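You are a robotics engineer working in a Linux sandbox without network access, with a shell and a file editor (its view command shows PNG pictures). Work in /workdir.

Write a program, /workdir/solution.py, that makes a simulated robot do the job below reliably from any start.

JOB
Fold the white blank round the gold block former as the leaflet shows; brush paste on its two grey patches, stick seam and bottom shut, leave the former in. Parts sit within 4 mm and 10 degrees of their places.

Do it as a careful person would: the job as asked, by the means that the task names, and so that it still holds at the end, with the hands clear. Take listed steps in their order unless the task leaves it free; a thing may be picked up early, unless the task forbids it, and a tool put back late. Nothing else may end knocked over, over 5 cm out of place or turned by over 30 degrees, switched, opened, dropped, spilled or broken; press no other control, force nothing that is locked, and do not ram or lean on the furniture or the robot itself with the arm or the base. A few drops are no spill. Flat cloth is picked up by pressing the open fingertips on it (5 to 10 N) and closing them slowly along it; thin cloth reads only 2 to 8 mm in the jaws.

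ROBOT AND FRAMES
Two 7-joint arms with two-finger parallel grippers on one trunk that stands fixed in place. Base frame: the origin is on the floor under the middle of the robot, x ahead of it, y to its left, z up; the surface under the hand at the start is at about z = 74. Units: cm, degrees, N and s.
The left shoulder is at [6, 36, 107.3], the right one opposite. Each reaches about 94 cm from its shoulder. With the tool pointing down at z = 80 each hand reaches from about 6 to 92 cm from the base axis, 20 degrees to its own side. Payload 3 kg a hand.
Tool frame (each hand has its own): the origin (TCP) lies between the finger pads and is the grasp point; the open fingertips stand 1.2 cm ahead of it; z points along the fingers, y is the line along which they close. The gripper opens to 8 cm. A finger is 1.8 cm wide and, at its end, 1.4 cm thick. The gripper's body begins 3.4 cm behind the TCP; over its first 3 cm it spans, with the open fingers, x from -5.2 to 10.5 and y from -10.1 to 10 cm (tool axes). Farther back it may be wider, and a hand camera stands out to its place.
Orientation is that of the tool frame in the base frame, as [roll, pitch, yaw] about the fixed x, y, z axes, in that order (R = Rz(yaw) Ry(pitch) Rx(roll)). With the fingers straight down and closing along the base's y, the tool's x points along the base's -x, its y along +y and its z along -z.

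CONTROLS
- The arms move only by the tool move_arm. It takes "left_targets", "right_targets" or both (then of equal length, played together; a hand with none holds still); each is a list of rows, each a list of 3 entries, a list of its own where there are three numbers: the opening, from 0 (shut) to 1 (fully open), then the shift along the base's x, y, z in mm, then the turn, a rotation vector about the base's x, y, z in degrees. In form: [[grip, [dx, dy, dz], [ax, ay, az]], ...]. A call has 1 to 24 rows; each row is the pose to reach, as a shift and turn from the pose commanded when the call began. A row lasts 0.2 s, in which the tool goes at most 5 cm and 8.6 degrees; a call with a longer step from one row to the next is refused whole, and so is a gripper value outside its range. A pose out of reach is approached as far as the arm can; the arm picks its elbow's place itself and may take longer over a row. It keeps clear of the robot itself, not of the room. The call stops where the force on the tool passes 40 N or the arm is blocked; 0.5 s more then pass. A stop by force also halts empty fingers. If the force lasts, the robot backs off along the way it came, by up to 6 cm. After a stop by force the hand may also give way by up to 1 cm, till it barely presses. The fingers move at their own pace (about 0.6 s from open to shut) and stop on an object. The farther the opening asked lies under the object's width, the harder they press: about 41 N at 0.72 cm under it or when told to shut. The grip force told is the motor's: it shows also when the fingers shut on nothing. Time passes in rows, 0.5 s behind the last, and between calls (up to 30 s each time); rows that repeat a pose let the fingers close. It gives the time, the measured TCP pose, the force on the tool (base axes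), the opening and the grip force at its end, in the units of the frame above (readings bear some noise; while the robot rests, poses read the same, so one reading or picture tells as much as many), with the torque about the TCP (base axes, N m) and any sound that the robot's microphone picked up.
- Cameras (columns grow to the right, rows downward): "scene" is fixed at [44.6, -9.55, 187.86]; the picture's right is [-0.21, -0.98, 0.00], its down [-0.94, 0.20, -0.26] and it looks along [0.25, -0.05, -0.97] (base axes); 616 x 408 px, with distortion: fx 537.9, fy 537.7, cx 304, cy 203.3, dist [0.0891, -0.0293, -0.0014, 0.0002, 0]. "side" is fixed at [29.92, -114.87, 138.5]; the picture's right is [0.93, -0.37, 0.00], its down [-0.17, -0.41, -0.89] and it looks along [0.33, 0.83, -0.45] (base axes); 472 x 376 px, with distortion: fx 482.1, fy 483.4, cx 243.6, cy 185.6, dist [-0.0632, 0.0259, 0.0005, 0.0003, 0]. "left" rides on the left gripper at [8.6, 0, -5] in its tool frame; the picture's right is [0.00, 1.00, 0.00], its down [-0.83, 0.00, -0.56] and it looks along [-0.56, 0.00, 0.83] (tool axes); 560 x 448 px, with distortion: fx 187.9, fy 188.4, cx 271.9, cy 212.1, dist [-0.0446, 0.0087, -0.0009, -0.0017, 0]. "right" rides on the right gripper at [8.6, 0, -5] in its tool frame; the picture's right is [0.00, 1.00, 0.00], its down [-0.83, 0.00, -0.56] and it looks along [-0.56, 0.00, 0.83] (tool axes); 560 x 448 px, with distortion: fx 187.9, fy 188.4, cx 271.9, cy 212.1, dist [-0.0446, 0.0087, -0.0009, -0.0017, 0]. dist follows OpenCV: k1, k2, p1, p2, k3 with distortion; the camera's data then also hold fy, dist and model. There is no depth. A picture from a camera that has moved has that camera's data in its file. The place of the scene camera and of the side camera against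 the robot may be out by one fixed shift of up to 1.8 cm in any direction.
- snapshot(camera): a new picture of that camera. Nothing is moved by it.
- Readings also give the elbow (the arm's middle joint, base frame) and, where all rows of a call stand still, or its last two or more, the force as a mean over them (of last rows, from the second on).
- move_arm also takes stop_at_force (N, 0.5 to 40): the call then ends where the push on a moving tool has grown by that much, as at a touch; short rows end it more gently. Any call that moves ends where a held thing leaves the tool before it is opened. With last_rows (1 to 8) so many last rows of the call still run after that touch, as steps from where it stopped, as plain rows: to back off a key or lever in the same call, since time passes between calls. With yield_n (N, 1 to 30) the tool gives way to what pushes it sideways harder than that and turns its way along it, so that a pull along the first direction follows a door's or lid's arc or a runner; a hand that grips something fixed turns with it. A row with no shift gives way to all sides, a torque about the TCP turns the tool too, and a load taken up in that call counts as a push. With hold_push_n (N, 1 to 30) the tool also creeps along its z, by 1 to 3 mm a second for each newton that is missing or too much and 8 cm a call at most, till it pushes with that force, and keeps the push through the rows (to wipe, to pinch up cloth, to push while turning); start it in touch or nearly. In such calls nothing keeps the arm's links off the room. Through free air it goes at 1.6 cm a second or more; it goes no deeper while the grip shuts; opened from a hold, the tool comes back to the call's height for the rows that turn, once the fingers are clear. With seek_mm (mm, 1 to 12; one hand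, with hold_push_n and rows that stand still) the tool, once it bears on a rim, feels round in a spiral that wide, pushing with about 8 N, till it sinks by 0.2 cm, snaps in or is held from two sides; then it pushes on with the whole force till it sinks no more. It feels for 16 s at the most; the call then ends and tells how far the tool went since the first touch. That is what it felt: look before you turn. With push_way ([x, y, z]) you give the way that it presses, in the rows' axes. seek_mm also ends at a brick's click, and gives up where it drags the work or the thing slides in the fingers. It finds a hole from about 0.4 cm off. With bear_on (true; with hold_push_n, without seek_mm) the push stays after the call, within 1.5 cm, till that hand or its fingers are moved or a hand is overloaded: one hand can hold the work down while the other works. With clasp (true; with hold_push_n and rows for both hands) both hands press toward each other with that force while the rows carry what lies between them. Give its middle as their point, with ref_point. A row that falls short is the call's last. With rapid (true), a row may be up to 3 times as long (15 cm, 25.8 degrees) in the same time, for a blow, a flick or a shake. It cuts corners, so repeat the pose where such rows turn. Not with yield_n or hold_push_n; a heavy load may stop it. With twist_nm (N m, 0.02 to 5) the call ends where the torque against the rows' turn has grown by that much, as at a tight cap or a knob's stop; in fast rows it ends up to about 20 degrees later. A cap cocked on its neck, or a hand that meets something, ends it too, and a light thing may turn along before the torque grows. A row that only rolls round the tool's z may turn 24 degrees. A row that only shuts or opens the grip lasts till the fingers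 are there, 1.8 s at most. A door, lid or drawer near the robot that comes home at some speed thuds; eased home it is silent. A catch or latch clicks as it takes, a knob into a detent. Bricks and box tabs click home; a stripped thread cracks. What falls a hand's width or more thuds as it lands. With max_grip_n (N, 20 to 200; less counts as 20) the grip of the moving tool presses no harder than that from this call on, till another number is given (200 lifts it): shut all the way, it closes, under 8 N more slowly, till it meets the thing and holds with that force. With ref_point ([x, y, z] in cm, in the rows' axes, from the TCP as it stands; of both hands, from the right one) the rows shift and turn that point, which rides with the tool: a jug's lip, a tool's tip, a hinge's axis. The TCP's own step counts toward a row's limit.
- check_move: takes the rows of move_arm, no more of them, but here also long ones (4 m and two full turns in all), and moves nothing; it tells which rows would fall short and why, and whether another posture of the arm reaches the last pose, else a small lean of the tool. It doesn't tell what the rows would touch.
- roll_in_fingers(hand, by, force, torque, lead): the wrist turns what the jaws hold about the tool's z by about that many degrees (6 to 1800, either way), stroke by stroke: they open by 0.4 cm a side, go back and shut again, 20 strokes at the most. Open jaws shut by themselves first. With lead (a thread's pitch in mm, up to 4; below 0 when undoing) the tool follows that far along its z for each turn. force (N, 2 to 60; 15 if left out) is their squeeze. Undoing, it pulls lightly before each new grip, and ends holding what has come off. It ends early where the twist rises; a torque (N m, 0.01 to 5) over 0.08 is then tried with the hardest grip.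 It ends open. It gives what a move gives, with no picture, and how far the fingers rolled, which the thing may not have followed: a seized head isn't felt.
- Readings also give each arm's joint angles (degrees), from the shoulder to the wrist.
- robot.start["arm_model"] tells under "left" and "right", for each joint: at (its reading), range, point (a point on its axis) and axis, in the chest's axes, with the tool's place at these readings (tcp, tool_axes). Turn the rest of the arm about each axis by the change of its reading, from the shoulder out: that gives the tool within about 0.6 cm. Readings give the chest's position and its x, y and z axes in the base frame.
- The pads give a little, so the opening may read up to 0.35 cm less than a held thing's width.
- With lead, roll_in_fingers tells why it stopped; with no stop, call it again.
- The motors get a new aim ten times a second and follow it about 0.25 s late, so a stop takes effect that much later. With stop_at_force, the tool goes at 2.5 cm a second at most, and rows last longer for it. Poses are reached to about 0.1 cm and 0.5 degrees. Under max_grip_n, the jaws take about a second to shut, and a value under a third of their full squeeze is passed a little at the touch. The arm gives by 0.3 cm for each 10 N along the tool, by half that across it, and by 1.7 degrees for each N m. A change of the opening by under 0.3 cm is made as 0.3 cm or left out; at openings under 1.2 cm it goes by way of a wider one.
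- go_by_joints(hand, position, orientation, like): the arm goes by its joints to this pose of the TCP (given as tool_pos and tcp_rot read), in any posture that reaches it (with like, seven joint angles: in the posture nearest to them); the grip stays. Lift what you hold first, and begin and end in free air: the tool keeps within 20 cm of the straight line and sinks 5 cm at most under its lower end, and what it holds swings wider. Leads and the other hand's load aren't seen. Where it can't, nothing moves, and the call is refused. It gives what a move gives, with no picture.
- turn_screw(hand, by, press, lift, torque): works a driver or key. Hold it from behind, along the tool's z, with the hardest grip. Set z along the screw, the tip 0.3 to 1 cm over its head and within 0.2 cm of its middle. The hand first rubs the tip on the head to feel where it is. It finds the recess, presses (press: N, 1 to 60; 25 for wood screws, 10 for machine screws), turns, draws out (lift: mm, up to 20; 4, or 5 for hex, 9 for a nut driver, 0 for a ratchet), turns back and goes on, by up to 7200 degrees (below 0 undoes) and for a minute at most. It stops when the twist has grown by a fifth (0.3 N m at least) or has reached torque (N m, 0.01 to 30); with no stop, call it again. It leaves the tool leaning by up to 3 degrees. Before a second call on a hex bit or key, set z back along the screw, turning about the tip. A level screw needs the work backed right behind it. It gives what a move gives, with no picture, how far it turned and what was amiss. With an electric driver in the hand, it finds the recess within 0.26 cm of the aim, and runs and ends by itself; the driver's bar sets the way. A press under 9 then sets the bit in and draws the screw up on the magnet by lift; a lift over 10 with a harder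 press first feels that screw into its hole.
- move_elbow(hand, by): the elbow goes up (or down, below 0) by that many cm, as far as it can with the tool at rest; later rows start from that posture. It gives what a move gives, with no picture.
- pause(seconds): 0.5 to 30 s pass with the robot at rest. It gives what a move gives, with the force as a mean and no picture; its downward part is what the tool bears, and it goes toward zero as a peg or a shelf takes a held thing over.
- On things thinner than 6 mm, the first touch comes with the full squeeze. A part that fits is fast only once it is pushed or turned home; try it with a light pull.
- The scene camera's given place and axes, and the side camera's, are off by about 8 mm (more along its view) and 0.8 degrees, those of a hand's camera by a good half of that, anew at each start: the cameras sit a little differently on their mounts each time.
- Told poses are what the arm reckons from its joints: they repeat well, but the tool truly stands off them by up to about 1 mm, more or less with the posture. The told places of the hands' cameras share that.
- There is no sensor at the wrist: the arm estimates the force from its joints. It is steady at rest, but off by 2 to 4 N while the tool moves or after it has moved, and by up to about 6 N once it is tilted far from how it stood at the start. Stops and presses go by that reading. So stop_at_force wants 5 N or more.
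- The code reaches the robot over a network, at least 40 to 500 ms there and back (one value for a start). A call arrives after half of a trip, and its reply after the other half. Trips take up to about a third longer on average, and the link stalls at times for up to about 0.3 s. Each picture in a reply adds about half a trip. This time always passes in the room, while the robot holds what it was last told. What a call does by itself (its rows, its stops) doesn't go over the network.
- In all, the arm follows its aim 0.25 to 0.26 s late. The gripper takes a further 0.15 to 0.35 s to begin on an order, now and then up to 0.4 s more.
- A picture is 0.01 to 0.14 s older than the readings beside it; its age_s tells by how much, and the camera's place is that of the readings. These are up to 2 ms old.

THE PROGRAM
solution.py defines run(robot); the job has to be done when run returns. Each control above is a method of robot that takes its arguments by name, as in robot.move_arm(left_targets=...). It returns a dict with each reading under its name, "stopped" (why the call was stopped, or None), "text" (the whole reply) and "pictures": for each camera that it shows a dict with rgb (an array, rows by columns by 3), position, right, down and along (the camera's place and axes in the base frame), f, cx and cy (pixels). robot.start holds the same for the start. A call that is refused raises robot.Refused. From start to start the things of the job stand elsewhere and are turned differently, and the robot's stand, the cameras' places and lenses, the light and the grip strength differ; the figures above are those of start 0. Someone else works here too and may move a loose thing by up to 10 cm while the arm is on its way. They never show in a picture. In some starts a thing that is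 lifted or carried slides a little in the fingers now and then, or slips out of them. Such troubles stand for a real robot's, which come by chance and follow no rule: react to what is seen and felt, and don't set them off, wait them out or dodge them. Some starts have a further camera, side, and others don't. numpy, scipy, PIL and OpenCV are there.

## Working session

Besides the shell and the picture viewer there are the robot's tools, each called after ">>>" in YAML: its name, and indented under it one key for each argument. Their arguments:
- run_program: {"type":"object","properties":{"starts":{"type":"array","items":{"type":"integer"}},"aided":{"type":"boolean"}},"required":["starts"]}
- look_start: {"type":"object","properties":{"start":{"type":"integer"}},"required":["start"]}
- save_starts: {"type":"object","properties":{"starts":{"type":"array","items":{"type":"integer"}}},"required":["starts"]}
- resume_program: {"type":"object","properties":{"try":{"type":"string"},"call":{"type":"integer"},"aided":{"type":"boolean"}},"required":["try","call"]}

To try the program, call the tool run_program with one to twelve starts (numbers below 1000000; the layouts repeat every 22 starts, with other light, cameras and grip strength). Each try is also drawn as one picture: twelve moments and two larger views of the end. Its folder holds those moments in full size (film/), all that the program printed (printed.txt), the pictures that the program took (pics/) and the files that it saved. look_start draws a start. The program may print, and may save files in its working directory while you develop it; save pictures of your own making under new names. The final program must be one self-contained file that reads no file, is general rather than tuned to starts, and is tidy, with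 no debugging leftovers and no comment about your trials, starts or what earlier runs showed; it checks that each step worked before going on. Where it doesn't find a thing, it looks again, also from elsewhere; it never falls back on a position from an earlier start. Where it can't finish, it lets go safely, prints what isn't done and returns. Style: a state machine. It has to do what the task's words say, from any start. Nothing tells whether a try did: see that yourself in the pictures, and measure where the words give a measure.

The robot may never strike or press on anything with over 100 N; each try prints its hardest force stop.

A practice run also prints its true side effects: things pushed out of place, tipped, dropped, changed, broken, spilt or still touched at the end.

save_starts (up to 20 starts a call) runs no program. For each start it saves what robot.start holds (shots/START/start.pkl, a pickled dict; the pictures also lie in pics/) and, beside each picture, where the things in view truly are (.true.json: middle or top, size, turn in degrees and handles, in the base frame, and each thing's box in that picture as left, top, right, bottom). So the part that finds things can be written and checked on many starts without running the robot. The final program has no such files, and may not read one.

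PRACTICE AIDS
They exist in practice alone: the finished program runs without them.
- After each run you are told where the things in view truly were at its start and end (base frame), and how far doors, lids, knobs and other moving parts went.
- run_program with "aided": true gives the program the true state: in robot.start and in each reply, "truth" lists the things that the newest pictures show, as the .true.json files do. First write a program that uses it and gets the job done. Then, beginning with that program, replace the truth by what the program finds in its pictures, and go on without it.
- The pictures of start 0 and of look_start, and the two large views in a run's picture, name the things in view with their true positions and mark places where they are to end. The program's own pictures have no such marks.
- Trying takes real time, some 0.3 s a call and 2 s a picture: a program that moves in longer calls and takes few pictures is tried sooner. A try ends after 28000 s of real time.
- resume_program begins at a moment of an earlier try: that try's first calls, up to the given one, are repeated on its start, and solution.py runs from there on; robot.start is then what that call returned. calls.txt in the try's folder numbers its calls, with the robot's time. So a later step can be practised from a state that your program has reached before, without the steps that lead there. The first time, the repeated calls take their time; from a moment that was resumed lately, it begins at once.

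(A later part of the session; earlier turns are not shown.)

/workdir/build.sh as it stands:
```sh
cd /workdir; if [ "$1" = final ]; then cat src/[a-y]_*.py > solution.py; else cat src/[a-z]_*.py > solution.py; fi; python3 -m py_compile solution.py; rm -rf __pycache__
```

```bash
cd /workdir; cat src/f_job.py
```

```text
# ---------------------------------------------------------------- the job

BRUSH_GRIP, DIPPED = 3.6, 1.2
ABOVE_TABLE = np.array([58, -20, TABLE + 28, 130, 0, 0])
UPRIGHT_HOLDS = ((95, -15), (110, -20), (125, -25))
LEVEL_AZIMUTHS = (290, 305, 320)
STROKES = {'seam': ((19, 2.6, 1.9), (19, 14.6, 1.9), 0.6), 'bottom': ((-1.2, -2.7, 1.1), (1.2, -2.7, 1.1), 0.3)}
# The paste sticks for a few minutes only: so old, in seconds, may it be when the folding begins.
FRESH = {'seam': 150, 'bottom': 60}
TUCK_R = 1.7
SURVEYS = ((48, 14, -22), (54, 8, -28), (42, 24, -14))
STEPS = ('setting the former on the blank', 'pasting the patches', 'sticking the seam', 'sticking the bottom')
# What the creases look like between the folding states, and the state that goes on from there.
STAGES = (('check_paste', OPEN),
          ('fold_front', (3.6, 8.1, 52, 52, 24, 24, 21.5, 25.5)),
          ('fold_front', (52, 52, 56, 56, 24, 24, 21.5, 25.5)),
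          ('fold_tucks', (90, 90, 90, 90, 40, 40, 21.5, 25.5)),
          ('fold_inner', (90, 90, 90, 90, 60, 60, 50, 45)),
          ('inspect', (90,) * 8))
# For each group of states: the state that follows a setback, and how often each may be entered.
GROUPS = ((('survey', 'choose', 'slide_blank', 'slide_former', 'relay', 'seat', 'take_brush', 'check_paste'), 'survey', 12),
          (('stroke', 'dip', 'find_brush', 'move_brush', 'lift_brush'), 'find_brush', 12),
          (('fold_wall', 'fold_front', 'press_seam', 'fold_tucks', 'fold_inner', 'fold_outer', 'press_bottom'), 'review', 3),
          (('review', 'inspect'), 'review', 6),
          (('retreat',), 'finish', 20))
FALLBACK = {name: fallback for names, fallback, _ in GROUPS for name in names}
LIMIT = {name: limit for names, _, limit in GROUPS for name in names}


def arc(centre, a0, a1, r0, r1, step=5):
    n = int(np.ceil(abs(a1 - a0) / step)) + 1
    return [(centre[0] + r * cosd(a), centre[1] + r * sind(a))
            for a, r in zip(np.linspace(a0, a1, n), np.linspace(r0, r1, n))]


class Job:
    """The state machine: each state is a method that returns the next state."""

    def __init__(self, robot):
        self.robot, self.arms = robot, Arms(robot)
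        self.eyes = {hand: Eye() for hand in HANDS}
        self.blank = Thing('blank', blank_model, PAPER, OPEN)
        self.former = Thing('former', former_model, GOLD)
        self.pot = Thing('paste pot', pot_model, BLUE)
        self.open_pot = Thing('open pot', open_pot_model, PAPER)
        self.brush = Brush()
        self.layout = None
        self.pasted = dict.fromkeys(PATCHES, -np.inf)
        self.hold = self.tip = self.brush_near = None
        self.brush_out = False
        self.steps_done = 0
        self.failed = None
        self.visits = Counter()

    def run(self, state=None):
        state = state or self.survey
        while state != self.finish:
            self.visits[state.__name__] += 1
            state = self.enter(state) if self.visits[state.__name__] <= LIMIT[state.__name__] else self.finish
        self.finish()

    def enter(self, state):
        try:
            return state()
        except (Setback, self.robot.Refused) as setback:
            print(f'{state.__name__}: {setback}')
            self.failed = state.__name__
            return self.retreat

    # ------------------------------------------------------------ after a setback, and at the end

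    def let_go(self, hand):
        """Set down what a hand holds, and draw the hand out the way its fingers point."""
        arms = self.arms
        if arms.holds(hand):
            arms.move(hand, (*arms.pose[hand][:2], TABLE + 1.5), step=0.5, stop_at_force=7)
            arms.grip(hand, arms.width(hand) + 1.2)
        if arms.pose[hand][2] < TABLE + 14:
            arms.play(arms.path(hand).by(-4 * tool(*arms.pose[hand][3:])[:, 2], 1).rise(14))

    def retreat(self):
        """Get the hands clear after a setback. A brush that is still held by its handle goes back to the pot."""
        arms, fallback = self.arms, FALLBACK[self.failed]
        if fallback == 'find_brush':
            if self.failed != 'find_brush':
                self.brush_near = min((arms.pose[hand] for hand in HANDS), key=lambda pose: pose[2])[:2]
            if self.failed in ('stroke', 'dip') and arms.holds(BRUSH_HAND) and self.visits['retreat'] % 4:
                arms.rise(BRUSH_HAND, 18)
                return self.dip
        for hand in HANDS:
            self.let_go(hand)
        return getattr(self, fallback)

    def finish(self):
        for action in (self.let_go, self.arms.park):
            for hand in HANDS:
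                try:
                    action(hand)
                except (Setback, self.robot.Refused) as setback:
                    print(f'The {hand} hand did not get clear: {setback}')
        undone = STEPS[self.steps_done:] + ('putting the brush back',) * self.brush_out
        print('Not done: ' + ', '.join(undone) if undone else 'The bag is folded and stuck, with the former in it.')

    # ------------------------------------------------------------ looking

    def look(self, hand):
        return View(self.robot.snapshot(camera=hand)['pictures'][hand], self.eyes[hand])

    def others(self, thing):
        return [t for t in (self.blank, self.former) if t is not thing]

    def locate(self, thing, view, good=0.8):
        """Find a thing in a view, near where it is expected or else anywhere. Gives how far it is off."""
        before = thing.frame
        (share,), (number,) = fit(thing, [view], self.others(thing), (1.5, 0.8, 0.4, 0.2))
        if share < good or number < 8:
            if search(thing, [view], self.others(thing)) < good - 0.15:
                thing.put(before)
                raise Setback(f'the {thing.name} is not to be seen')
            fit(thing, [view], self.others(thing))
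        return norm(before.offset(thing.frame) * [1, 1, 0.15 * (not thing.round)])

    def circle(self, hand, xy, height):
        """Three views of a place, with the camera on different sides of it."""
        hover, views = within_reach(hand, (*xy, TABLE + height, 0, 0, 0)), []
        self.arms.park(OTHER[hand])
        for turn in (0, -85, 85):
            self.arms.move(hand, np.r_[hover[:3], 180 + bearing(hand, hover) / 2 + turn, 0, 0], opening=8)
            views.append(self.look(hand))
        return views

    def calibrate(self, hand):
        """See the blank from three sides, which tells how the camera sits on the hand."""
        thing = self.blank
        views = self.circle(hand, thing.frame(CENTROID)[:2], 27)
        eye = self.eyes[hand]
        for _ in range(2):
            shares, _ = fit(thing, views, self.others(thing), (2, 1.2, 0.6, 0.3, 0.2), calibrate=True)
            eye.calibrated = shares.min() > 0.8
            if eye.calibrated:
                return views
            eye.mount = np.zeros(6)
            search(thing, views, self.others(thing))
        raise Setback(f'the views of the {thing.name} do not agree')

    def survey(self):
        """Find the three things and map the bare table."""
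        x, left, right = SURVEYS[(self.visits['survey'] - 1) % len(SURVEYS)]
        views = []
        for hand in HANDS:
            self.arms.rise(hand, 24)
        for tilt in (5, -15):
            self.arms.play(*[self.arms.path(hand).to((x, y, 107, 180, tilt, 0), opening=8)
                             for hand, y in zip(HANDS, (left, right))])
            views += [self.look(hand) for hand in HANDS]
        for thing, others in ((self.former, []), (self.blank, [self.former]), (self.pot, [])):
            if search(thing, views[2:], others) < 0.6:
                raise Setback(f'the {thing.name} is not to be seen')
        self.calibrate('left')
        close = self.calibrate('right')
        for thing in (self.former, self.pot):
            fit(thing, [views[3]] + close, self.others(thing), (2, 1, 0.5, 0.3))
        self.layout = Layout(views + close, self.blank, self.former, self.pot)
        return self.choose

    # ------------------------------------------------------------ the former onto the blank

    def seated(self, slack):
        """Whether the blank lies where it is to be folded, with the former in its place on it."""
        offset = self.blank.frame.moved(0, SEAT).offset(self.former.frame)
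        return self.layout.at_site(self.blank.frame, slack) and (abs(offset) < slack * np.array([0.14, 0.25, 0.8])).all()

    def choose(self):
        """Decide what brings the blank, with the former on it, nearer to where it is folded."""
        blank, former = self.blank.frame, self.former.frame
        if self.seated(min(1 + 0.3 * max(0, self.visits['seat'] - 2), 2)):
            self.steps_done = 1
            return self.take_brush if self.stale() else self.check_paste
        if not self.layout.loadable(blank):
            return self.slide_blank
        if sides('right', former, blank.moved(0, HOME)):
            return self.seat
        if sides('left', former) or sides('right', former):
            return self.relay
        return self.slide_former

    def slide(self, hand, point, shift):
        """Press the shut fingertips on a point and draw it along the table."""
        arms = self.arms
        arms.park(OTHER[hand])
        poses = [np.r_[point - tool(bearing(hand, point), tilt) @ (0, 0, 1.2), bearing(hand, point), tilt, 0]
                 for tilt in range(0, 41, 5)]
        pose = next((p for p in poses if spare_reach(hand, p) > 1), poses[-1])
        arms.rise(hand, 22)
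        arms.move(hand, within_reach(hand, pose + 16 * UP), opening=0)
        arms.settle(arms.path(hand).to(pose + 1.2 * UP, step=2.5))
        if not arms.touch(hand, (0, 0, -1.6)):
            raise Setback('nothing lies under the fingers')
        arms.shift(hand, (0, 0, -0.25))
        arms.shift(hand, np.r_[shift, 0], step=1)
        arms.rise(hand, 24)

    def slide_blank(self):
        shift = self.layout.blank_shift()
        frame = self.blank.frame
        self.slide('right', frame(CENTROID), 1.1 * shift)
        self.blank.put(Frame(*(frame.xy + shift), frame.yaw))
        self.arms.move('right', within_reach('right', np.r_[self.blank.frame(CENTROID)[:2], TABLE + 26, 260, 0, 0]), opening=8)
        self.locate(self.blank, self.look('right'))
        return self.choose

    def slide_former(self):
        frame = self.former.frame
        hand = max(HANDS, key=lambda h: spare_reach(h, holding(frame, 1)))
        spot = self.layout.former_spot(lambda s: 500 * (max(spare_reach(h, holding(s, 1)) for h in HANDS) < 3))
        self.slide(hand, frame((0, 0, 5.3)), spot.xy - frame.xy)
        self.former.put(spot)
        self.arms.move(hand, within_reach(hand, np.r_[spot.xy, TABLE + 24, self.arms.pose[hand][3], 0, 0]), opening=8)
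        self.locate(self.former, self.look(hand))
        return self.choose

    def grasp_former(self, hand, side):
        """Take the former by the bridge between its pockets. Gives False if it was found elsewhere."""
        arms = self.arms
        arms.rise(hand, 18)
        arms.move(hand, within_reach(hand, holding(self.former.frame, side, 14)), opening=3.7)
        if self.locate(self.former, self.look(hand)) > 2.5:
            raise Setback('the former is not where it was')
        frame = self.former.frame
        arms.settle(arms.path(hand).to(holding(frame, side, 6), holding(frame, side, 2.6), step=2.5))
        if arms.move(hand, holding(frame, side), step=0.5, stop_at_force=9):
            raise Setback('the fingers missed the pockets')
        arms.grip(hand, 0)
        self.check_hold(hand, BRIDGE, 'former')

    def check_hold(self, hand, width, name):
        if not width - 0.5 < self.arms.width(hand) < width + 0.2:
            raise Setback(f'the {name} is not in the fingers')

    def carry_former(self, hand, side, target):
        """Lift the held former and set it down at a frame."""
        arms = self.arms
        lift = 1 if norm(self.former.frame.offset(target) * [1, 1, 0.2]) < 4 else 7
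        arms.shift(hand, (0, 0, lift), step=1.5)
        arms.move(hand, holding(target, side, lift), step=3)
        self.check_hold(hand, BRIDGE, 'former')
        arms.settle(arms.path(hand).to(holding(target, side, 0.7), step=1.5))
        if not arms.touch(hand, (0, 0, -1.3)):
            raise Setback('the former met nothing to stand on')
        self.former.put(target)

    def release_former(self, hand):
        self.arms.grip(hand, 3.7)
        self.arms.shift(hand, (0, 0, 2.5), step=1)
        self.arms.rise(hand, 24)

    def relay(self):
        """Set the former down where the right hand can take it on to the blank."""
        hand = 'left' if sides('left', self.former.frame) else 'right'
        self.arms.park(OTHER[hand])
        frame, seat = self.former.frame, self.blank.frame.moved(0, HOME)

        def cost(spot):
            onward = all(sides('right', spot.moved(0, 0, t), seat) for t in (-4, 4))
            return 500 * (not (onward and sides(hand, frame, spot) and spare_reach('right', holding(spot, 1)) > 2))
        spot = self.layout.former_spot(cost, (0, -30, 30, -60, 60))
        side = min(sides(hand, frame, spot), key=lambda s: abs(wrap(frame.yaw + 90 * s - mid_azimuth(hand, frame.xy))))
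        self.grasp_former(hand, side)
        self.carry_former(hand, side, spot)
        self.release_former(hand)
        self.locate(self.former, self.look(hand))
        return self.choose

    def seat(self):
        """Put the former on the back panel and, still holding it, draw the blank to the site."""
        arms, hand, blank = self.arms, 'right', self.blank.frame
        arms.park('left')
        options = sides(hand, self.former.frame, blank.moved(0, HOME))
        if self.layout.at_site(blank):
            way, seat = [], blank.moved(0, SEAT)
            side = min(options, key=lambda s: abs(near(blank.yaw + 90 * s, mid_azimuth(hand, seat.xy)) - arms.pose[hand][3]))
        else:
            (_, way), side = min(((self.layout.drag_way(s), s) for s in options), key=lambda pair: pair[0][0])
            seat = blank.moved(0, HOME)
        self.grasp_former(hand, side)
        self.carry_former(hand, side, seat)
        if way:
            level = arms.pose[hand][2] - TABLE - GRASP
            arms.shift(hand, (0, 0, -0.15))
            arms.move(hand, *[holding(f.moved(0, HOME), side, level - 0.15) for f in way])
            arms.shift(hand, (0, 0, 0.15))
            self.blank.put(way[-1])
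            self.former.put(way[-1].moved(0, HOME))
        self.release_former(hand)
        view = self.look(hand)
        self.locate(self.former, view)
        self.locate(self.blank, view)
        return self.choose
```

```bash
cd /workdir; cat src/g_paste.py src/h_fold.py
```

```text
    # ------------------------------------------------------------ paste

    def stale(self):
        """The patches that have no paste, or none that would stay wet until they are shut."""
        return [patch for patch in PATCHES if self.arms.time - self.pasted[patch] > FRESH[patch]]

    def over_pot(self, lift=0.0, back=0.0):
        """The pose that holds the brush in the pot, or higher, and some way back toward the wrist."""
        az, tilt = self.hold
        offset = -np.sign(tilt) * back * np.array([cosd(az), sind(az)])
        return BASE.pose((*(self.pot.frame.xy + offset), DIPPED + lift), az, tilt, self.tip)

    def approach_pot(self):
        """Bring the empty hand near the pot, leaning away from the table's side, and look."""
        arms = self.arms
        for self.hold in UPRIGHT_HOLDS:
            self.tip = tool(*self.hold).T @ (0, 0, -SHANK - BRUSH_GRIP)
            if spare_reach(BRUSH_HAND, self.over_pot()) > 2:
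                break
        arms.park(OTHER[BRUSH_HAND])
        arms.rise(BRUSH_HAND, 24)
        arms.travel(BRUSH_HAND, ABOVE_TABLE)
        arms.move(BRUSH_HAND, self.over_pot(12, 14), opening=4)
        return self.look(BRUSH_HAND)

    def locate_open_pot(self, view):
        self.open_pot.put(self.pot.frame)
        self.locate(self.open_pot, view, good=0.7)
        self.pot.put(self.open_pot.frame)

    def brush_in_pot(self, view):
        return np.nan_to_num(view.share(BLUE, self.pot.frame(disc(1.6, 6.6)))).mean() > 0.35

    def take_brush(self):
        arms, hand = self.arms, BRUSH_HAND
        self.locate(self.pot, self.approach_pot())
        arms.move(hand, self.over_pot(8), step=2.5)
        self.locate(self.pot, self.look(hand))
        arms.settle(arms.path(hand).to(self.over_pot(5), self.over_pot(), step=2))
        arms.grip(hand, 0)
        self.check_hold(hand, HANDLE, 'brush')
        self.brush_out = True
        return self.stroke

    def watch_brush(self, view):
        """Note where the held brush has its tip, should it have slid in the fingers."""
        pose, brush = self.arms.pose[BRUSH_HAND], self.brush
        axes = tool(*pose[3:])
        brush.place(pose[:3] + axes @ self.tip + (0, 0, SHANK), pose[3], -90)
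        (share,), (number,) = fit(brush, [view], (), (1.2, 0.6, 0.3, 0.2))
        tip = axes.T @ (brush.cap + SHANK * brush.axis - pose[:3])
        if share > 0.75 and number > 30 and norm(tip - self.tip) > 0.4:
            self.tip = tip

    def stroke(self):
        """Draw the brush from the pot and along a patch."""
        arms, hand, patch = self.arms, BRUSH_HAND, self.stale()[0]
        start, end, step = STROKES[patch]

        def brush(point, lift=0.0):
            return self.blank.frame.pose(np.add(point, (0, 0, lift)), 100, self.hold[1], self.tip)
        arms.play(arms.path(hand).to(self.over_pot(7), step=1.5).to(self.over_pot(7, 12), step=3).to(brush(start, 6.5)))
        self.watch_brush(self.look(hand))
        arms.settle(arms.path(hand).to(brush(start, 1), step=2))
        arms.play(arms.path(hand).to(brush(start), step=0.35).stay(0.4).to(brush(end), step=step).stay(0.4).rise(17))
        self.check_hold(hand, HANDLE, 'brush')
        self.pasted[patch] = arms.time
        return self.dip

    def dip(self):
        """Put the held brush into the pot, and leave it there unless another stroke is due."""
        arms, hand, upright = self.arms, BRUSH_HAND, self.hold[1] < 0
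        arms.play(arms.path(hand).to(self.over_pot(7, 12)).to(self.over_pot(7, 0 if upright else 12), step=2.5))
        view = self.look(hand)
        self.watch_brush(view)
        self.locate_open_pot(view)
        if norm((arms.pose[hand] - self.over_pot(7))[:3]) > 0.3:
            arms.settle(arms.path(hand).to(self.over_pot(7), step=2))
        if arms.move(hand, self.over_pot(0.05), step=0.5, stop_at_force=10) and (arms.pose[hand] - self.over_pot())[2] > 1:
            raise Setback('the brush does not go into the pot')
        if upright and self.stale():
            return self.stroke
        arms.play(arms.path(hand).stay(1, opening=4).to(self.over_pot(10), step=2.5).to(self.over_pot(12, 12)))
        self.brush_out = not self.brush_in_pot(self.look(hand))
        return self.find_brush if self.brush_out else self.check_paste

    def check_paste(self):
        """See that both patches are pasted and that the former is still in its place."""
        view = self.view_bag(*self.line_up())
        DEBUG('paste', [paste_cover(self.blank, view, p) for p in PATCHES])
        for patch in PATCHES:
            if paste_cover(self.blank, view, patch) < 0.5:
                self.pasted[patch] = -np.inf
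        if not self.seated(2.5):
            return self.survey
        if self.stale():
            return self.take_brush
        self.steps_done = 2
        return self.fold_wall

    # ------------------------------------------------------------ a fallen brush

    def find_brush(self):
        """See whether the brush stands in the pot, or else where it has come to lie."""
        view = self.approach_pot()
        self.locate_open_pot(view)
        self.brush_out = not self.brush_in_pot(view)
        if not self.brush_out:
            return self.check_paste
        self.arms.move(BRUSH_HAND, self.over_pot(14, 18))
        pot, bag = self.pot.frame.xy, self.blank.frame(CENTROID)[:2]
        for x, y in (self.brush_near, pot, bag, bag + (15, -10), bag + (0, 15)):
            views = self.circle(BRUSH_HAND, (x, max(y, pot[1] + 10)), 22)
            if search_brush(self.brush, views, self.others(self.brush)) > 0.55:
                self.brush_near = self.brush.cap[:2]
                DEBUG('brush', self.brush.cap, self.brush.state[2], self.brush.state[4] * 10)
                flat = self.brush.state[3] < CAP + 0.5 and abs(self.brush.state[4] - 1.26) < 1
                handy = flat and self.visits['lift_brush'] <= self.visits['move_brush'] and self.layout.lift_cost(self.brush.frame) < 3
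                return self.lift_brush if handy else self.move_brush
        raise Setback('the brush is not to be seen')

    def move_brush(self):
        """Pinch the brush by the rim of its cap, and lay it where there is room to take its handle."""
        arms, brush = self.arms, self.brush
        rise = 10 * brush.state[4]
        axes = rz(brush.state[2]) @ ry(np.clip(rise, -13, 13) - rise)
        point = brush.cap + 1.75 * np.cross(brush.axis, axes[:, 1]) + 0.7 * axes[:, 2]
        ways = [(hand, side, np.r_[point, tool_angles(axes @ tool(90 * side))]) for hand in HANDS[::-1] for side in (1, -1)]
        ways = [(hand, side, pose, self.layout.brush_spot(brush.frame, hand, side)) for hand, side, pose in ways
                if reachable(hand, pose)]
        if not ways:
            raise Setback('the brush lies out of reach')
        hand, side, pose, (_, spot) = min(ways, key=lambda way: way[3][0] + 30 * (way[0] != BRUSH_HAND))
        arms.park(OTHER[hand])
        arms.play(arms.path(hand).rise(20).to(pose + 16 * UP, opening=2.5))
        arms.settle(arms.path(hand).to(pose + 6 * UP, step=2.5))
        if arms.move(hand, pose, step=0.5, stop_at_force=8) and (arms.pose[hand] - pose)[2] > 0.6:
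            raise Setback('the fingers cannot get down to the brush')
        arms.grip(hand, 0)
        arms.play(arms.path(hand).rise(13, 1.5).to(pinching(spot, side, 8), step=3).to(pinching(spot, side, 1), step=1.5))
        arms.touch(hand, (0, 0, -1.1))
        self.brush_near = spot.xy
        arms.play(arms.path(hand).stay(1.2, opening=2.5).by((0, 0, 2), 0.7).rise(22))
        return self.find_brush

    def lift_brush(self):
        """Take the lying brush by its handle, so that the hand has to lie nearly level to stand it up."""
        arms, hand, brush = self.arms, BRUSH_HAND, self.brush
        pose = lifting(brush.frame)
        arms.move(hand, pose + 18 * UP, opening=4)
        arms.settle(arms.path(hand).to(pose + 4 * UP, step=2.5))
        if arms.move(hand, pose, step=0.5, stop_at_force=8) and (arms.pose[hand] - pose)[2] > 0.4:
            raise Setback('the fingers cannot get down to the brush')
        arms.grip(hand, 0)
        self.check_hold(hand, HANDLE, 'brush')
        axes = tool(*pose[3:])
        axis = axes.T @ brush.axis
        self.tip = axes.T @ (brush.cap + SHANK * brush.axis - arms.pose[hand][:3]) * [1, 0, 1]
        for az in LEVEL_AZIMUTHS:
            self.hold = az, min(76, np.degrees(np.arctan2(-axis[0], axis[2])))
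            if spare_reach(hand, self.over_pot()) > 5:
                break
        arms.play(arms.path(hand).rise(20, 1.5).to(np.r_[ABOVE_TABLE[:2], TABLE + 20, self.hold[0], 0, 0]))
        return self.dip

    # ------------------------------------------------------------ the tube

    def finger(self, hand, *where, **how):
        return finger(self.blank.frame, hand, *where, **how)

    def look_at_bag(self, path, *others, y=7):
        """End a path of the wall hand, played together with any other, with a look at the bag."""
        self.arms.play(path.to(self.finger(WALL_HAND, (-9, y, 14)), opening=8), *others)
        return self.look(WALL_HAND)

    def view_bag(self, path, *others, y=7):
        """The same, finding the bag and the former anew."""
        view = self.look_at_bag(path, *others, y=y)
        self.locate_bag(view)
        return view

    def locate_bag(self, view):
        inside = self.blank.frame.offset(self.former.frame)
        self.locate(self.blank, view)
        self.former.put(self.blank.frame.moved(*inside))
        self.locate(self.former, view)

    def line_up(self):
        """Give the paths on which both hands begin their work at the bag."""
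        arms = self.arms
        arms.rise(WALL_HAND, 20)
        arms.travel(WALL_HAND, self.blank.frame.pose((-18, 4, 24), 0))
        return arms.path(WALL_HAND), arms.path(FRONT_HAND).rise(18).to(self.finger(FRONT_HAND, (20, 5.5, 18)))

    def review(self):
        """After a setback, see how far the folding has come."""
        self.arms.park(FRONT_HAND)
        view, blank = self.look_at_bag(*self.line_up(), y=(7, 3, 11)[self.visits['review'] % 3]), self.blank
        place = blank.state[:3].copy()

        def likeness(stage):
            blank.angles = np.array(stage[1], float)
            blank.state = np.r_[place, blank.angles]
            return fit(blank, [view], [self.former], (1.5, 0.8, 0.4, 0.2))[0][0]
        stage = max(STAGES, key=likeness)
        DEBUG('stages', [likeness(s) for s in STAGES])
        likeness(stage)
        self.locate_bag(view)
        again = stage[0] == self.failed == 'fold_inner'
        return self.fold_tucks if again else getattr(self, stage[0])

    def expect(self, angle, *creases):
        for name in creases:
            self.blank.angles[CREASES.index(name)] = self.blank.state[3 + CREASES.index(name)] = angle

    def check_fold(self, view, least, *creases):
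        angle = crease_angle(self.blank, view, creases)
        DEBUG('check', creases[0], angle)
        if angle < least:
            raise Setback(f'the {creases[0]} crease stands at {angle} degrees only')

    def check_bearing(self, hand):
        DEBUG('bear', self.arms.force(hand)[2])
        if self.arms.force(hand)[2] < 4:
            raise Setback('the finger does not bear on the bag')

    def fold_wall(self):
        """Raise the left side and crease the seam flap over the former, which the other hand backs."""
        arms = self.arms

        def wall(x, z, at=UPPER):
            return self.finger(WALL_HAND, (x, 9, z), at=at)

        def stop(x, z):
            return self.finger(FRONT_HAND, (x, 5.5, z))
        arms.settle(arms.path(WALL_HAND).to(wall(-16, 10), opening=8).stay().to(wall(-15, 1.6), step=2),
                    arms.path(FRONT_HAND).to(stop(14, 14), stop(7, 6), opening=0).stay().to(stop(5.05, 3.5), step=1))
        path = arms.path(WALL_HAND).to(*[wall(*p) for p in arc((-5, 0), 167.5, 86, 7.36, 7.36)], step=1)
        arms.play(path.to(wall(-3.6, 7.2), wall(-3.9, 5.9, LOWER), wall(-3.5, 5.5, LOWER), wall(-3.5, 5.25, LOWER), step=0.4))
        arms.move(FRONT_HAND, stop(9, 8), stop(23, 8))
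        arms.wait(8)
        arms.move(WALL_HAND, wall(-4.5, 7, LOWER), wall(-8, 7.5, LOWER), wall(-12, 6), step=1.5)
        self.check_fold(self.look(WALL_HAND), 40, 'left', 'seam')
        return self.fold_front

    def fold_front(self):
        """Hold the left side up, and bring the right side and the front over onto the seam flap."""
        arms = self.arms

        def wall(x, z, tilt=45):
            return self.finger(WALL_HAND, (x, 10.5, z), tilt)

        def front(x, z, at=UPPER):
            return self.finger(FRONT_HAND, (x, 5.5, z), np.interp(z, (2.5, 7), (36, 45)) if x > 5 else 45, at=at)
        arms.settle(arms.path(WALL_HAND).to(wall(-12, 6), wall(-11, 3.2), step=2, opening=8),
                    arms.path(FRONT_HAND).to(front(23, 8), opening=0).to(front(22.5, 1.4), step=2))
        up = arc((-5, 0), 140, 88, 4.9, 4.5)
        holder = arms.path(WALL_HAND).to(*[wall(*p, t) for p, t in zip(up, np.linspace(45, 65, len(up)))], step=1)
        up = arc((5, 0), 5.4, 30, 14.85, 14.5, 3) + arc((5, 0), 34, 55, 14.3, 13.2, 4) + arc((5, 0), 59, 110, 13.2, 12.9, 4)
        over = arc((5, 5.7), 135, 160, 6.3, 7.4, 4) + arc((5, 5.7), 162, 182, 7.5, 8.3, 2.5)
        folder = arms.path(FRONT_HAND).to(*[front(*p) for p in up], step=1.2)
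        arms.play(holder, folder.to(*[front(*p, LOWER) for p in over], step=1))
        arms.wait(6)
        arms.play(arms.path(WALL_HAND).to(wall(-14, 7, 60), step=1))
        return self.press_seam

    def press_seam(self):
        """Press the seam once more, farther along, and see that the tube stays shut."""
        arms, hand = self.arms, FRONT_HAND
        seam = self.finger(hand, (-3.4, 10.5, HEIGHT - 0.4), at=LOWER)
        arms.play(arms.path(hand).by((0, 0, 1.5), 0.5).to(seam + 1.5 * UP).stay().to(seam, step=0.4).stay(2.6))
        away = arms.path(hand).by((0, 0, 2), 0.7).to(self.finger(hand, (12, 10, 12)), opening=8)
        self.expect(90, *CREASES[:4])
        self.check_fold(self.view_bag(arms.path(WALL_HAND).after(away), away), 85, *CREASES[:4])
        self.steps_done = 3
        return self.fold_tucks

    # ------------------------------------------------------------ the bottom

    def former_end(self):
        return self.blank.frame.offset(self.former.frame)[1] + FORMER_HALF

    def pinning(self, hand):
        """The path on which one finger comes to hold the bag down, the other one just behind the former."""
        behind = max(self.former_end() + 0.55, HOME + FORMER_HALF + 0.85)
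        pin = self.finger(hand, (SIDE[hand] * 3.4, behind - 7.9, HEIGHT - 0.6), 45, 0, LOWER, -4, -9)
        return self.arms.path(hand).to(pin + 4 * UP, opening=8).to(pin + 1.8 * UP, step=1.5)

    def pin(self, hand):
        return self.arms.path(hand).by((0, 0, -1.8), 0.4).stay()

    def fold_tuck(self, hand):
        """Press a tuck past square, so that it stays far enough in for the inner flap to slide over it.

        Gives the paths on which this hand and the other one leave.
        """
        arms, frame, other = self.arms, self.blank.frame, OTHER[hand]
        path = arms.path(hand).to(self.finger(hand, (SIDE[hand] * 12, 6, 12)), tucking(frame, hand, 10, -1.8, 8), opening=8)
        arms.settle(path.to(tucking(frame, hand, 6, -1.8), step=1.5), self.pinning(other))
        pin = self.pin(other)
        angles = np.linspace(20, 110 + 6 * self.visits['fold_tucks'], 13)
        way = [tucking(frame, hand, 5 - TUCK_R * sind(a), 0.26 - TUCK_R * cosd(a)) for a in angles]
        arms.play(arms.path(hand).to(way[0], step=0.5).after(pin).to(*way[1:], step=0.5), pin)
        self.check_bearing(other)
        arms.wait(5.5)
        self.expect(57, 'left_tuck' if hand == WALL_HAND else 'right_tuck')
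        path = arms.path(hand).to(tucking(frame, hand, 3.8, -1.5), tucking(frame, hand, 7, -2.5), step=1)
        lift = arms.path(other).after(path).by((0, 0, 2), 0.7)
        return path.to(tucking(frame, hand, 12, -2, 10, 45), step=2.5), lift

    def fold_tucks(self):
        path, lift = self.fold_tuck(WALL_HAND)
        self.view_bag(path, lift.to(self.finger(FRONT_HAND, (12, 10, 12))))
        path, lift = self.fold_tuck(FRONT_HAND)
        self.view_bag(lift, path.to(self.blank.frame.pose((13, -2, 10), 0)).to(self.blank.frame.pose((11, -2, 4), 0), step=2))
        self.check_fold(self.look(FRONT_HAND), 46, 'right_tuck', 'left_tuck')
        return self.fold_inner

    def fold_inner(self):
        """Fold the inner flap down and keep it there with one finger, the other one holding the bag down."""
        arms, hand, other = self.arms, FRONT_HAND, WALL_HAND

        def inner(x, y, z, top):
            return self.finger(hand, (x, y, z), 55, 0, LOWER, -4, np.degrees(np.arcsin((top - z) / 8)))

        def flap(angle, top=6.2):
            r = np.interp(angle, (66, 88), (2.2, 1.8))
            return inner(2.5 + 0.75 * (2.2 - r), 0.08 - r * cosd(angle), HEIGHT - r * sind(angle), top)
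        path = arms.path(hand).rise(10).to(inner(9, -2, 9, 10), inner(2.5, -2, 6.5, 7.5), opening=8)
        arms.settle(path.stay().to(flap(5, 6.8), step=1), self.pinning(other))
        arms.play(self.pin(other))
        self.check_bearing(other)
        if arms.move(hand, *[flap(a) for a in np.linspace(10, 70, 13)], step=0.3, stop_at_force=7):
            raise Setback('the inner flap catches on the tucks')
        path = arms.path(hand).to(flap(76), flap(82), flap(88), flap(88, HEIGHT - 0.2), step=0.3)
        lift = arms.path(other).after(path).by((0, 0, 2), 0.7)
        arms.play(path, lift.to(self.finger(other, (-13, 8, 11)), self.scooping(-6, 8, -8)))
        self.expect(85, 'right_tuck', 'left_tuck')
        self.check_fold(self.look(other), 0, 'inner')
        return self.fold_outer

    def scooping(self, y, z, x=-1):
        """The pose that brings one finger of the open hand to the outside of the outer flap."""
        return self.finger(WALL_HAND, (x, y, z), 35, 55, edge=-4)

    def fold_outer(self):
        """Raise the outer flap until it holds the inner one, whose finger gives way upward."""
        arms, hand = self.arms, WALL_HAND
        arms.settle(arms.path(hand).to(self.scooping(-5.5, 4), step=2).to(self.scooping(-5.2, 1.22), step=0.6))
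        way = [(-3.7, 1.22)] + arc((0, 0), 157, 130, 3.55, 3.2) + arc((0, 0), 126, 118, 3.2, 3.1, 4)
        if arms.move(hand, *[self.scooping(*p) for p in way], step=0.5, stop_at_force=8):
            raise Setback('the outer flap is blocked')
        lift = arms.path(FRONT_HAND).by((0, 0, 0.7), 0.35)
        arms.play(lift, arms.path(hand).after(lift).to(*[self.scooping(*p) for p in arc((0, 0), 114, 104, 3.1, 3.1, 4)]))
        return self.press_bottom

    def press_bottom(self):
        """Shut the outer flap against the former, which the other hand pushes home from the open end."""
        arms, hand, other, frame = self.arms, WALL_HAND, FRONT_HAND, self.blank.frame
        end = self.former_end()

        def behind(y, z=3.5):
            return frame.pose((0, y + 0.9, z), 90)
        path = arms.path(other).by(rz(frame.yaw) @ (0.5, 0, 1), 0.5).by(rz(frame.yaw) @ (5, 0, 5), 2)
        path.to(frame.pose((6, 23, 14), 90), behind(end + 2, 9), opening=4)
        arms.settle(path.stay().to(behind(end + 2), step=2))
        shut = arms.path(hand).to(*[self.scooping(*p) for p in arc((0, 0), 100, 91, 3.1, 3.1, 3)])
        if arms.play(shut, arms.path(other).to(behind(HOME + FORMER_HALF + 0.3), step=0.4), stop_at_force=12):
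            raise Setback('the former does not go home')
        if not arms.touch(other, rz(frame.yaw) @ (0, -1.2, 0)):
            raise Setback('the former does not bear on the bottom')
        DEBUG('push', frame.local(arms.pose[other][:3])[1] - 0.9 - HOME - FORMER_HALF, 'age', arms.time - self.pasted['bottom'])
        arms.shift(other, rz(frame.yaw) @ (0, -0.1, 0))
        arms.wait(10 * self.visits['press_bottom'])
        arms.play(arms.path(other).to(behind(end + 1), step=1).rise(14))
        arms.play(arms.path(hand).to(self.scooping(-1, 3.1), step=0.5).to(self.scooping(-5, 6), step=2))
        return self.inspect

    def inspect(self):
        arms = self.arms
        arms.park(FRONT_HAND)
        self.expect(90, *CREASES)
        self.former.put(self.blank.frame.moved(0, HOME))
        self.check_fold(self.view_bag(arms.path(WALL_HAND), y=2), 82, 'outer')
        DEBUG('home', self.former_end() - HOME - FORMER_HALF)
        if abs(self.former_end() - HOME - FORMER_HALF) > 0.35:
            raise Setback('the former is not home')
        self.steps_done = 4
        return self.finish
```

```bash
cd /workdir; cat src/x_test.py src/y_main.py src/z_debug.py dev/res.py dev/off.py dev/vis.py dev/mont.py dev/tl.py
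```

```text
_dip=Job.dip
def dip(self):
    a=self.arms
    if self.visits['dip']==1:
        a.move('right',self.over_pot(7,20)); a.play(a.path('right').to(self.over_pot(7,12),opening=3)); a.grip('right',0)
        raise Setback('injected drop')
    return _dip(self)
Job.dip=dip


def run(robot):
    Job(robot).run()


np.set_printoptions(precision=2,suppress=True,linewidth=200)
import pickle,zlib,base64,traceback
RESUME=None
LINE=[]
def DEBUG(*a): LINE.append(' '.join(str(np.round(x,2)) if not isinstance(x,str) else x for x in a))
class Spy:
    def __init__(s,r): s._r=r; s.T={t['name']:t for t in r.start.get('truth',[])}; s.log=[]; s.state=''; s.fresh=set(); s.n=0; s.marks=[]
    def __getattr__(s,k):
        f=getattr(s._r,k)
        if k in('start','Refused'): return f
        def g(**a):
            s.n+=1; r=f(**a)
            if k=='snapshot':
                for t in r.get('truth',[]): s.T[t['name']]=t; s.fresh.add(t['name'])
            elif 'time' in r: s.last=r
            if 'time' in r or k=='snapshot': s.log.append((s.state,k,{x:r[x] for x in r if x.startswith(('left_','right_','time','stopped'))},[t for t in r.get('truth',[])] if k=='snapshot' else None,s.n))
            if k=='move_arm':
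                extra=[l for l in r['text'].split('\n') if not l.startswith(('time','left_','right_','chest','left joints','right joints','stops so far'))]
                if extra and not (r['stopped'] and 'stop_at_force' in a and 'left the tool' not in r['stopped']): print('   TEXT',s.n,str(extra)[:140])
            return r
        return g
def angles(T): return ' '.join('%s=%.0f'%(''.join(w[0] for w in k[16:].split()),t['now']) for k,t in sorted(T.items()) if 'now' in t and 'blank' in k)
def trueW(T,fresh):
    if 'white bag blank' in fresh: b=T['white bag blank']; return Frame(*b['centre'][:2],b['yaw']).moved(0,-8.13)
    if 'white bag blank front' in fresh and 'gold block former' in fresh and T['white bag blank front']['now']>80: return Frame(*T['white bag blank front']['centre'][:2],T['gold block former']['yaw']).moved(0,-8.23)
_enter=Job.enter
def pack(j): return dict(things=[(t.state.copy(),t.angles.copy()) for t in (j.blank,j.former,j.pot)],eyes={h:dict(e.__dict__) for h,e in j.eyes.items()},pose={h:p.copy() for h,p in j.arms.pose.items()},opening=dict(j.arms.opening),
    rest=pickle.loads(pickle.dumps({k:v for k,v in j.__dict__.items() if isinstance(v,(list,tuple,np.ndarray,float,int,str,dict,bool)) and k not in('eyes','visits')})),
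    layout=j.layout and (j.layout.table.astype(np.float16),j.layout.room.astype(np.float16),tuple(j.layout.site.xy)))
def enter(j,state):
    s=j.robot; s.state=state.__name__; s.fresh=set(); s.marks.append((s.state,s.n,pack(j))); n=_enter(j,state); T=s.T
    if state.__name__!='choose' and s.fresh:
        o='%s t=%.0f'%(state.__name__,j.arms.reply['time']); W=trueW(T,s.fresh)
        if LINE: o+=' {'+'; '.join(LINE)+'}'; LINE.clear()
        elif state.__name__ in QUIET: return n
        if state.__name__=='find_brush' and 'paste pot brush' in s.fresh: b=T['paste pot brush']; print(o,'true',b['centre'],b['tilt']); return n
        if W: o+=' err%s'%(W.offset(j.blank.frame))
        if 'gold block former' in s.fresh:
            f=T['gold block former']; F=Frame(*f['centre'][:2],f['yaw'])
            if W: o+=' FinW%s'%W.offset(F)
        if state.__name__ not in('survey','seat','relay','slide_blank','slide_former'): o+=' '+angles({k:T[k] for k in s.fresh if any(x in k for x in SHOW.get(state.__name__,'a'))})
        print(o)
    return n
QUIET=('lift_brush','move_brush','survey','take_brush','stroke','seat','dip','relay','slide_blank','slide_former')
SHOW={'check_paste':(),'fold_wall':('outer','side','seam','front'),'press_seam':('side','seam','front'),'fold_tucks':('tuck',),'fold_inner':('inner','tuck'),'inspect':()}
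Job.enter=enter
def run(robot):
    s=Spy(robot); j=Job(s)
    try:
        if RESUME:
            name,s.n,d=pickle.loads(zlib.decompress(base64.b64decode(RESUME)))
            for t,(a,b) in zip((j.blank,j.former,j.pot),d['things']): t.state,t.angles=a,b
            for h,e in d['eyes'].items(): j.eyes[h].__dict__.update(e)
            j.__dict__.update(d['rest']); j.arms.pose=d['pose']; j.arms.opening=d['opening']
            L=j.layout=Layout.__new__(Layout); L.blank,L.former,L.pot=j.blank,j.former,j.pot
            L.table,L.room=d['layout'][0].astype(float),d['layout'][1].astype(float); L.site=Frame(*d['layout'][2],FOLD_YAW)
            j.run(getattr(j,name))
        else: j.run()
    finally: pickle.dump((s.log,robot.start.get('arm_model'),s.marks),open('log.pkl','wb'))
# usage: res.py run state [nth]  -> builds solution.py resuming there
import sys,pickle,zlib,base64,os
log,_,marks=pickle.load(open(f'/workdir/runs/{sys.argv[1]}/log.pkl','rb'))
m=[x for x in marks if x[0]==sys.argv[2]][int(sys.argv[3]) if len(sys.argv)>3 else 0]
os.system('sh /workdir/build.sh')
s=open('/workdir/solution.py').read().replace('RESUME=None','RESUME=%r'%base64.b64encode(zlib.compress(pickle.dumps(m))))
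open('/workdir/solution.py','w').write(s); print('call',m[1])
import sys,pickle,json,glob,os; sys.path.insert(0,'/workdir'); sys.dont_write_bytecode=True
from solution import *
from PIL import Image
def pic(f):
    d=json.load(open(f[:-4]+'.json')); d['rgb']=np.array(Image.open(f).convert('RGB')); return d
def job(run,state,nth=0):
    log,_,marks=pickle.load(open(f'/workdir/runs/{run}/log.pkl','rb'))
    d=[x for x in marks if x[0]==state][nth][2]
    j=Job.__new__(Job); j.eyes={h:Eye() for h in HANDS}
    j.blank,j.former,j.pot=Thing('blank',blank_model,PAPER,OPEN),Thing('former',former_model,GOLD),Thing('pot',pot_model,BLUE)
    for t,(a,b) in zip((j.blank,j.former,j.pot),d['things']): t.state,t.angles=a.copy(),b.copy()
    for h,e in d['eyes'].items(): j.eyes[h].__dict__.update(e)
    j.log=log
    return j
def view(j,run,name): return View(pic(f'/workdir/runs/{run}/pics/{name}.png'),j.eyes[name.split('_')[1]])
def snaps(run):
    """(state, file name, truth) of each snapshot"""
    log=pickle.load(open(f'/workdir/runs/{run}/log.pkl','rb'))[0]
    fs=sorted(os.path.basename(f)[:-4] for f in glob.glob(f'/workdir/runs/{run}/pics/*.png') if not os.path.basename(f).startswith('000'))
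    ss=[e for e in log if e[1]=='snapshot']
    return [(e[0],f,{t['name']:t for t in e[3]}) for e,f in zip(ss,fs[-len(ss):])]
import json,glob,pickle,time,sys
exec(compile(''.join(open(f).read() for f in sorted(glob.glob('/workdir/src/[a-y]_*.py'))),'/workdir/solution.py','exec'))
np.set_printoptions(precision=2,suppress=True,linewidth=200)
def pic(path):
    c=json.load(open(path[:-4]+'.json')); c['rgb']=cv2.imread(path)[:,:,::-1].copy(); return c
def things(): return Thing('blank',blank_model,PAPER,OPEN),Thing('former',former_model,GOLD),Thing('pot',pot_model,BLUE)
def true(T):
    b=T['white bag blank']; f=T['gold block former']
    return Frame(*b['centre'][:2],b['yaw']).moved(0,-8.13),Frame(*f['centre'][:2],f['yaw']),Frame(*T['paste pot']['centre'][:2],0)
def overlay(view,ths,sc=2,reach=.3):
    im=cv2.resize(np.clip(view.rgb,0,255).astype(np.uint8)[:,:,::-1],None,fx=sc,fy=sc,interpolation=cv2.INTER_CUBIC)
    for th in ths:
        mix,n,off,met=view.edges(th,[t for t in ths if t is not th],reach); px=view.project(mix@th.corners(th.state)); m=(px*n).sum(1)-off
        for p,k,e in zip(px,met,m): cv2.circle(im,tuple(np.rint(((p+.5)*sc-.5)*16).astype(int)),20,(0,200,0) if k and abs(e)<.5 else (255,0,0) if k and abs(e)<1 else (0,0,255),-1,cv2.LINE_AA,4)
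    return im
def load(run):
    log,_,marks=pickle.load(open(f'/workdir/runs/{run}/log.pkl','rb'))
    fs=sorted(glob.glob(f'/workdir/runs/{run}/pics/*_left.png')+glob.glob(f'/workdir/runs/{run}/pics/*_right.png'))
    snaps=[l for l in log if l[1]=='snapshot']; fs=fs[len(fs)-len(snaps):]; out=[]
    for l,f in zip(snaps,fs):
        k=max(i for i,m in enumerate(marks) if m[1]<l[4]); d=marks[k][2]; nd=marks[min(k+1,len(marks)-1)][2]
        out.append(dict(state=l[0],file=f,hand=f.split('_')[-1][:-4],T={t['name']:t for t in l[3]},before=d,after=nd,n=l[4],read=[x for x in log if x[4]<l[4] and x[1]!='snapshot'][-1][2]))
    return out
def restore(s,key='before'):
    th=things()
    for t,(a,b) in zip(th,s[key]['things']): t.state,t.angles=a.copy(),b.copy()
    e=Eye(); e.__dict__.update(s['after']['eyes'][s['hand']])
    return th,View(pic(s['file']),e)
TN=dict(zip(CREASES,['right side','front','left side','seam flap','right tuck','left tuck','inner bottom flap','outer bottom flap']))
def tang(T,c): return T.get('white bag blank '+TN[c],{}).get('now')
import sys,cv2,numpy as np
# usage: mont.py out cols scale files...
out,cols,sc=sys.argv[1],int(sys.argv[2]),float(sys.argv[3])
ims=[]
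for f in sys.argv[4:]:
    crop=None
    if '@' in f: f,c=f.split('@'); crop=list(map(int,c.split(',')))
    im=cv2.imread(f)
    if crop: im=im[crop[1]:crop[3],crop[0]:crop[2]]
    im=cv2.resize(im,None,fx=sc,fy=sc,interpolation=cv2.INTER_CUBIC if sc>1 else cv2.INTER_AREA)
    cv2.putText(im,f.split('/')[-1][:-4],(3,14),0,0.5,(0,255,255),1); ims.append(im)
h=max(i.shape[0] for i in ims); w=max(i.shape[1] for i in ims)
rows=(len(ims)+cols-1)//cols
o=np.zeros((h*rows,w*cols,3),np.uint8)
for k,im in enumerate(ims): o[k//cols*h:k//cols*h+im.shape[0],k%cols*w:k%cols*w+im.shape[1]]=im
cv2.imwrite(out,o)
import sys,pickle
log,_,marks=pickle.load(open(f'/workdir/runs/{sys.argv[1]}/log.pkl','rb'))
t={};last=0
for st,k,r,_,n in log:
    if 'time' in r: last=r['time']
    t[n]=last
print(' '.join('%s@%d:%.0f'%(m[0],m[1],t.get(m[1],0)) for m in marks),'end',last)
```

```bash
cd /workdir; mv src/x_test.py bak/x_test_drop.py; for r in 046_start16 046_start17; do cat runs/$r/printed.txt | cut -c1-200; python3 dev/tl.py $r; done
```

```text
   TEXT 55 ['heard: thud']
dip: injected drop
find_brush: the brush is not to be seen
find_brush t=168 true [74.1, -21.9, 76.1] 103
find_brush: the brush is not to be seen
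find_brush t=236 true [74.1, -21.9, 76.1] 103
find_brush t=256 {brush [ 74.36 -21.45  76.21] 230.56 -13.51} true [74.1, -21.9, 76.1] 103
find_brush t=303 {brush [ 72.38 -20.39  76.14] 135.34 12.09} true [72.6, -20.7, 76.1] 103
find_brush t=347 {brush [ 43.35 -22.11  76.21] 366.69 13.49} true [42.9, -22.2, 76.1] 103
find_brush t=392 {brush [ 43.52 -24.05  76.16] 0.03 13.39} true [43.0, -24.1, 76.1] 103
find_brush: the brush is not to be seen
find_brush t=493 true [57.8, -31.8, 81.1] 12
find_brush: the open pot is not to be seen
find_brush t=499 true [57.8, -31.8, 81.1] 12
find_brush t=504 true [57.8, -31.8, 81.1] 12
check_paste t=510 {paste [1. 0.]} err[ 0.12 -0.19  0.51] FinW[ 0.1  10.23  0.  ] 
take_brush: the paste pot is not to be seen
survey: the blank is not to be seen
survey: the blank is not to be seen
survey: the views of the blank do not agree
survey: the views of the blank do not agree
survey: the blank is not to be seen
survey: the views of the blank do not agree
survey: the blank is not to be seen
survey: the blank is not to be seen
survey: the views of the blank do not agree
survey: the blank is not to be seen
survey: the blank is not to be seen
Not done: pasting the patches, sticking the seam, sticking the bottom
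survey@0:0 choose@22:38 seat@22:38 choose@40:70 take_brush@40:70 stroke@48:81 dip@53:95 retreat@56:101 find_brush@56:101 retreat@96:168 find_brush@96:168 retreat@136:236 find_brush@136:236 move_brush@148:256 find_brush@155:283 move_brush@167:303 find_brush@176:329 move_brush@188:347 find_brush@197:375 lift_brush@209:392 dip@215:410 find_brush@222:423 retreat@262:493 find_brush@262:493 retreat@266:499 find_brush@266:499 check_paste@270:504 take_brush@273:510 retreat@280:522 survey@280:522 retreat@287:528 survey@287:528 retreat@293:533 survey@293:533 retreat@307:557 survey@307:557 retreat@321:581 survey@321:581 retreat@327:589 survey@327:589 retreat@341:611 survey@341:611 retreat@347:618 survey@347:618 retreat@353:623 survey@353:623 retreat@367:645 survey@367:645 retreat@373:654 survey@373:654 retreat@379:659 end 664.9
dip: injected drop
find_brush t=201 {brush [ 63.54 -32.98  76.1 ] 98.53 14.06} true [63.6, -33.5, 76.1] 103
   TEXT 106 ['stopped in row 5 (right hand): the held thing left the tool; the commanded pose is now the measured one']
move_brush: the move ended early: stopped in row 5 (right hand): the held thing left the tool; the commanded pose is now the measured one
find_brush t=243 {brush [ 62.93 -34.02  76.14] 125.49 13.25} true [63.1, -34.5, 76.1] 103
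   TEXT 123 ['heard: thud']
find_brush t=289 {brush [ 64.48 -24.02  76.02] 179.79 13.81} true [64.9, -24.1, 76.1] 103
check_paste t=328 {paste [1. 0.]} err[ 0.05 -0.03 -0.06] FinW[-0.1  10.53  0.  ] 
take_brush: the paste pot is not to be seen
survey: the views of the blank do not agree
survey: the blank is not to be seen
survey: the views of the blank do not agree
survey: the views of the blank do not agree
survey: the blank is not to be seen
survey: the views of the blank do not agree
survey: the views of the blank do not agree
survey: the blank is not to be seen
survey: the views of the blank do not agree
survey: the views of the blank do not agree
survey: the views of the blank do not agree
Not done: pasting the patches, sticking the seam, sticking the bottom
survey@0:0 choose@22:45 relay@22:45 choose@37:75 seat@37:75 choose@58:122 seat@58:122 choose@73:144 take_brush@73:144 stroke@80:159 dip@85:174 retreat@88:181 find_brush@88:181 move_brush@100:201 retreat@106:220 find_brush@107:222 move_brush@119:243 find_brush@126:267 lift_brush@138:289 dip@144:306 check_paste@150:320 take_brush@153:328 retreat@160:342 survey@160:342 retreat@175:369 survey@175:369 retreat@181:378 survey@181:378 retreat@195:405 survey@195:405 retreat@209:432 survey@209:432 retreat@215:442 survey@215:442 retreat@229:467 survey@229:467 retreat@243:494 survey@243:494 retreat@249:503 survey@249:503 retreat@263:527 survey@263:527 retreat@277:557 survey@277:557 retreat@291:586 end 594.4
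```

```bash
cd /workdir; sed -i "s/self.check_fold(self.look(other), 0, 'inner')/self.check_fold(self.look(other), 60, 'inner')/" src/h_fold.py; sh build.sh; cp -r src bak/src_047; grep -c "injected" solution.py
```

```text
0
```

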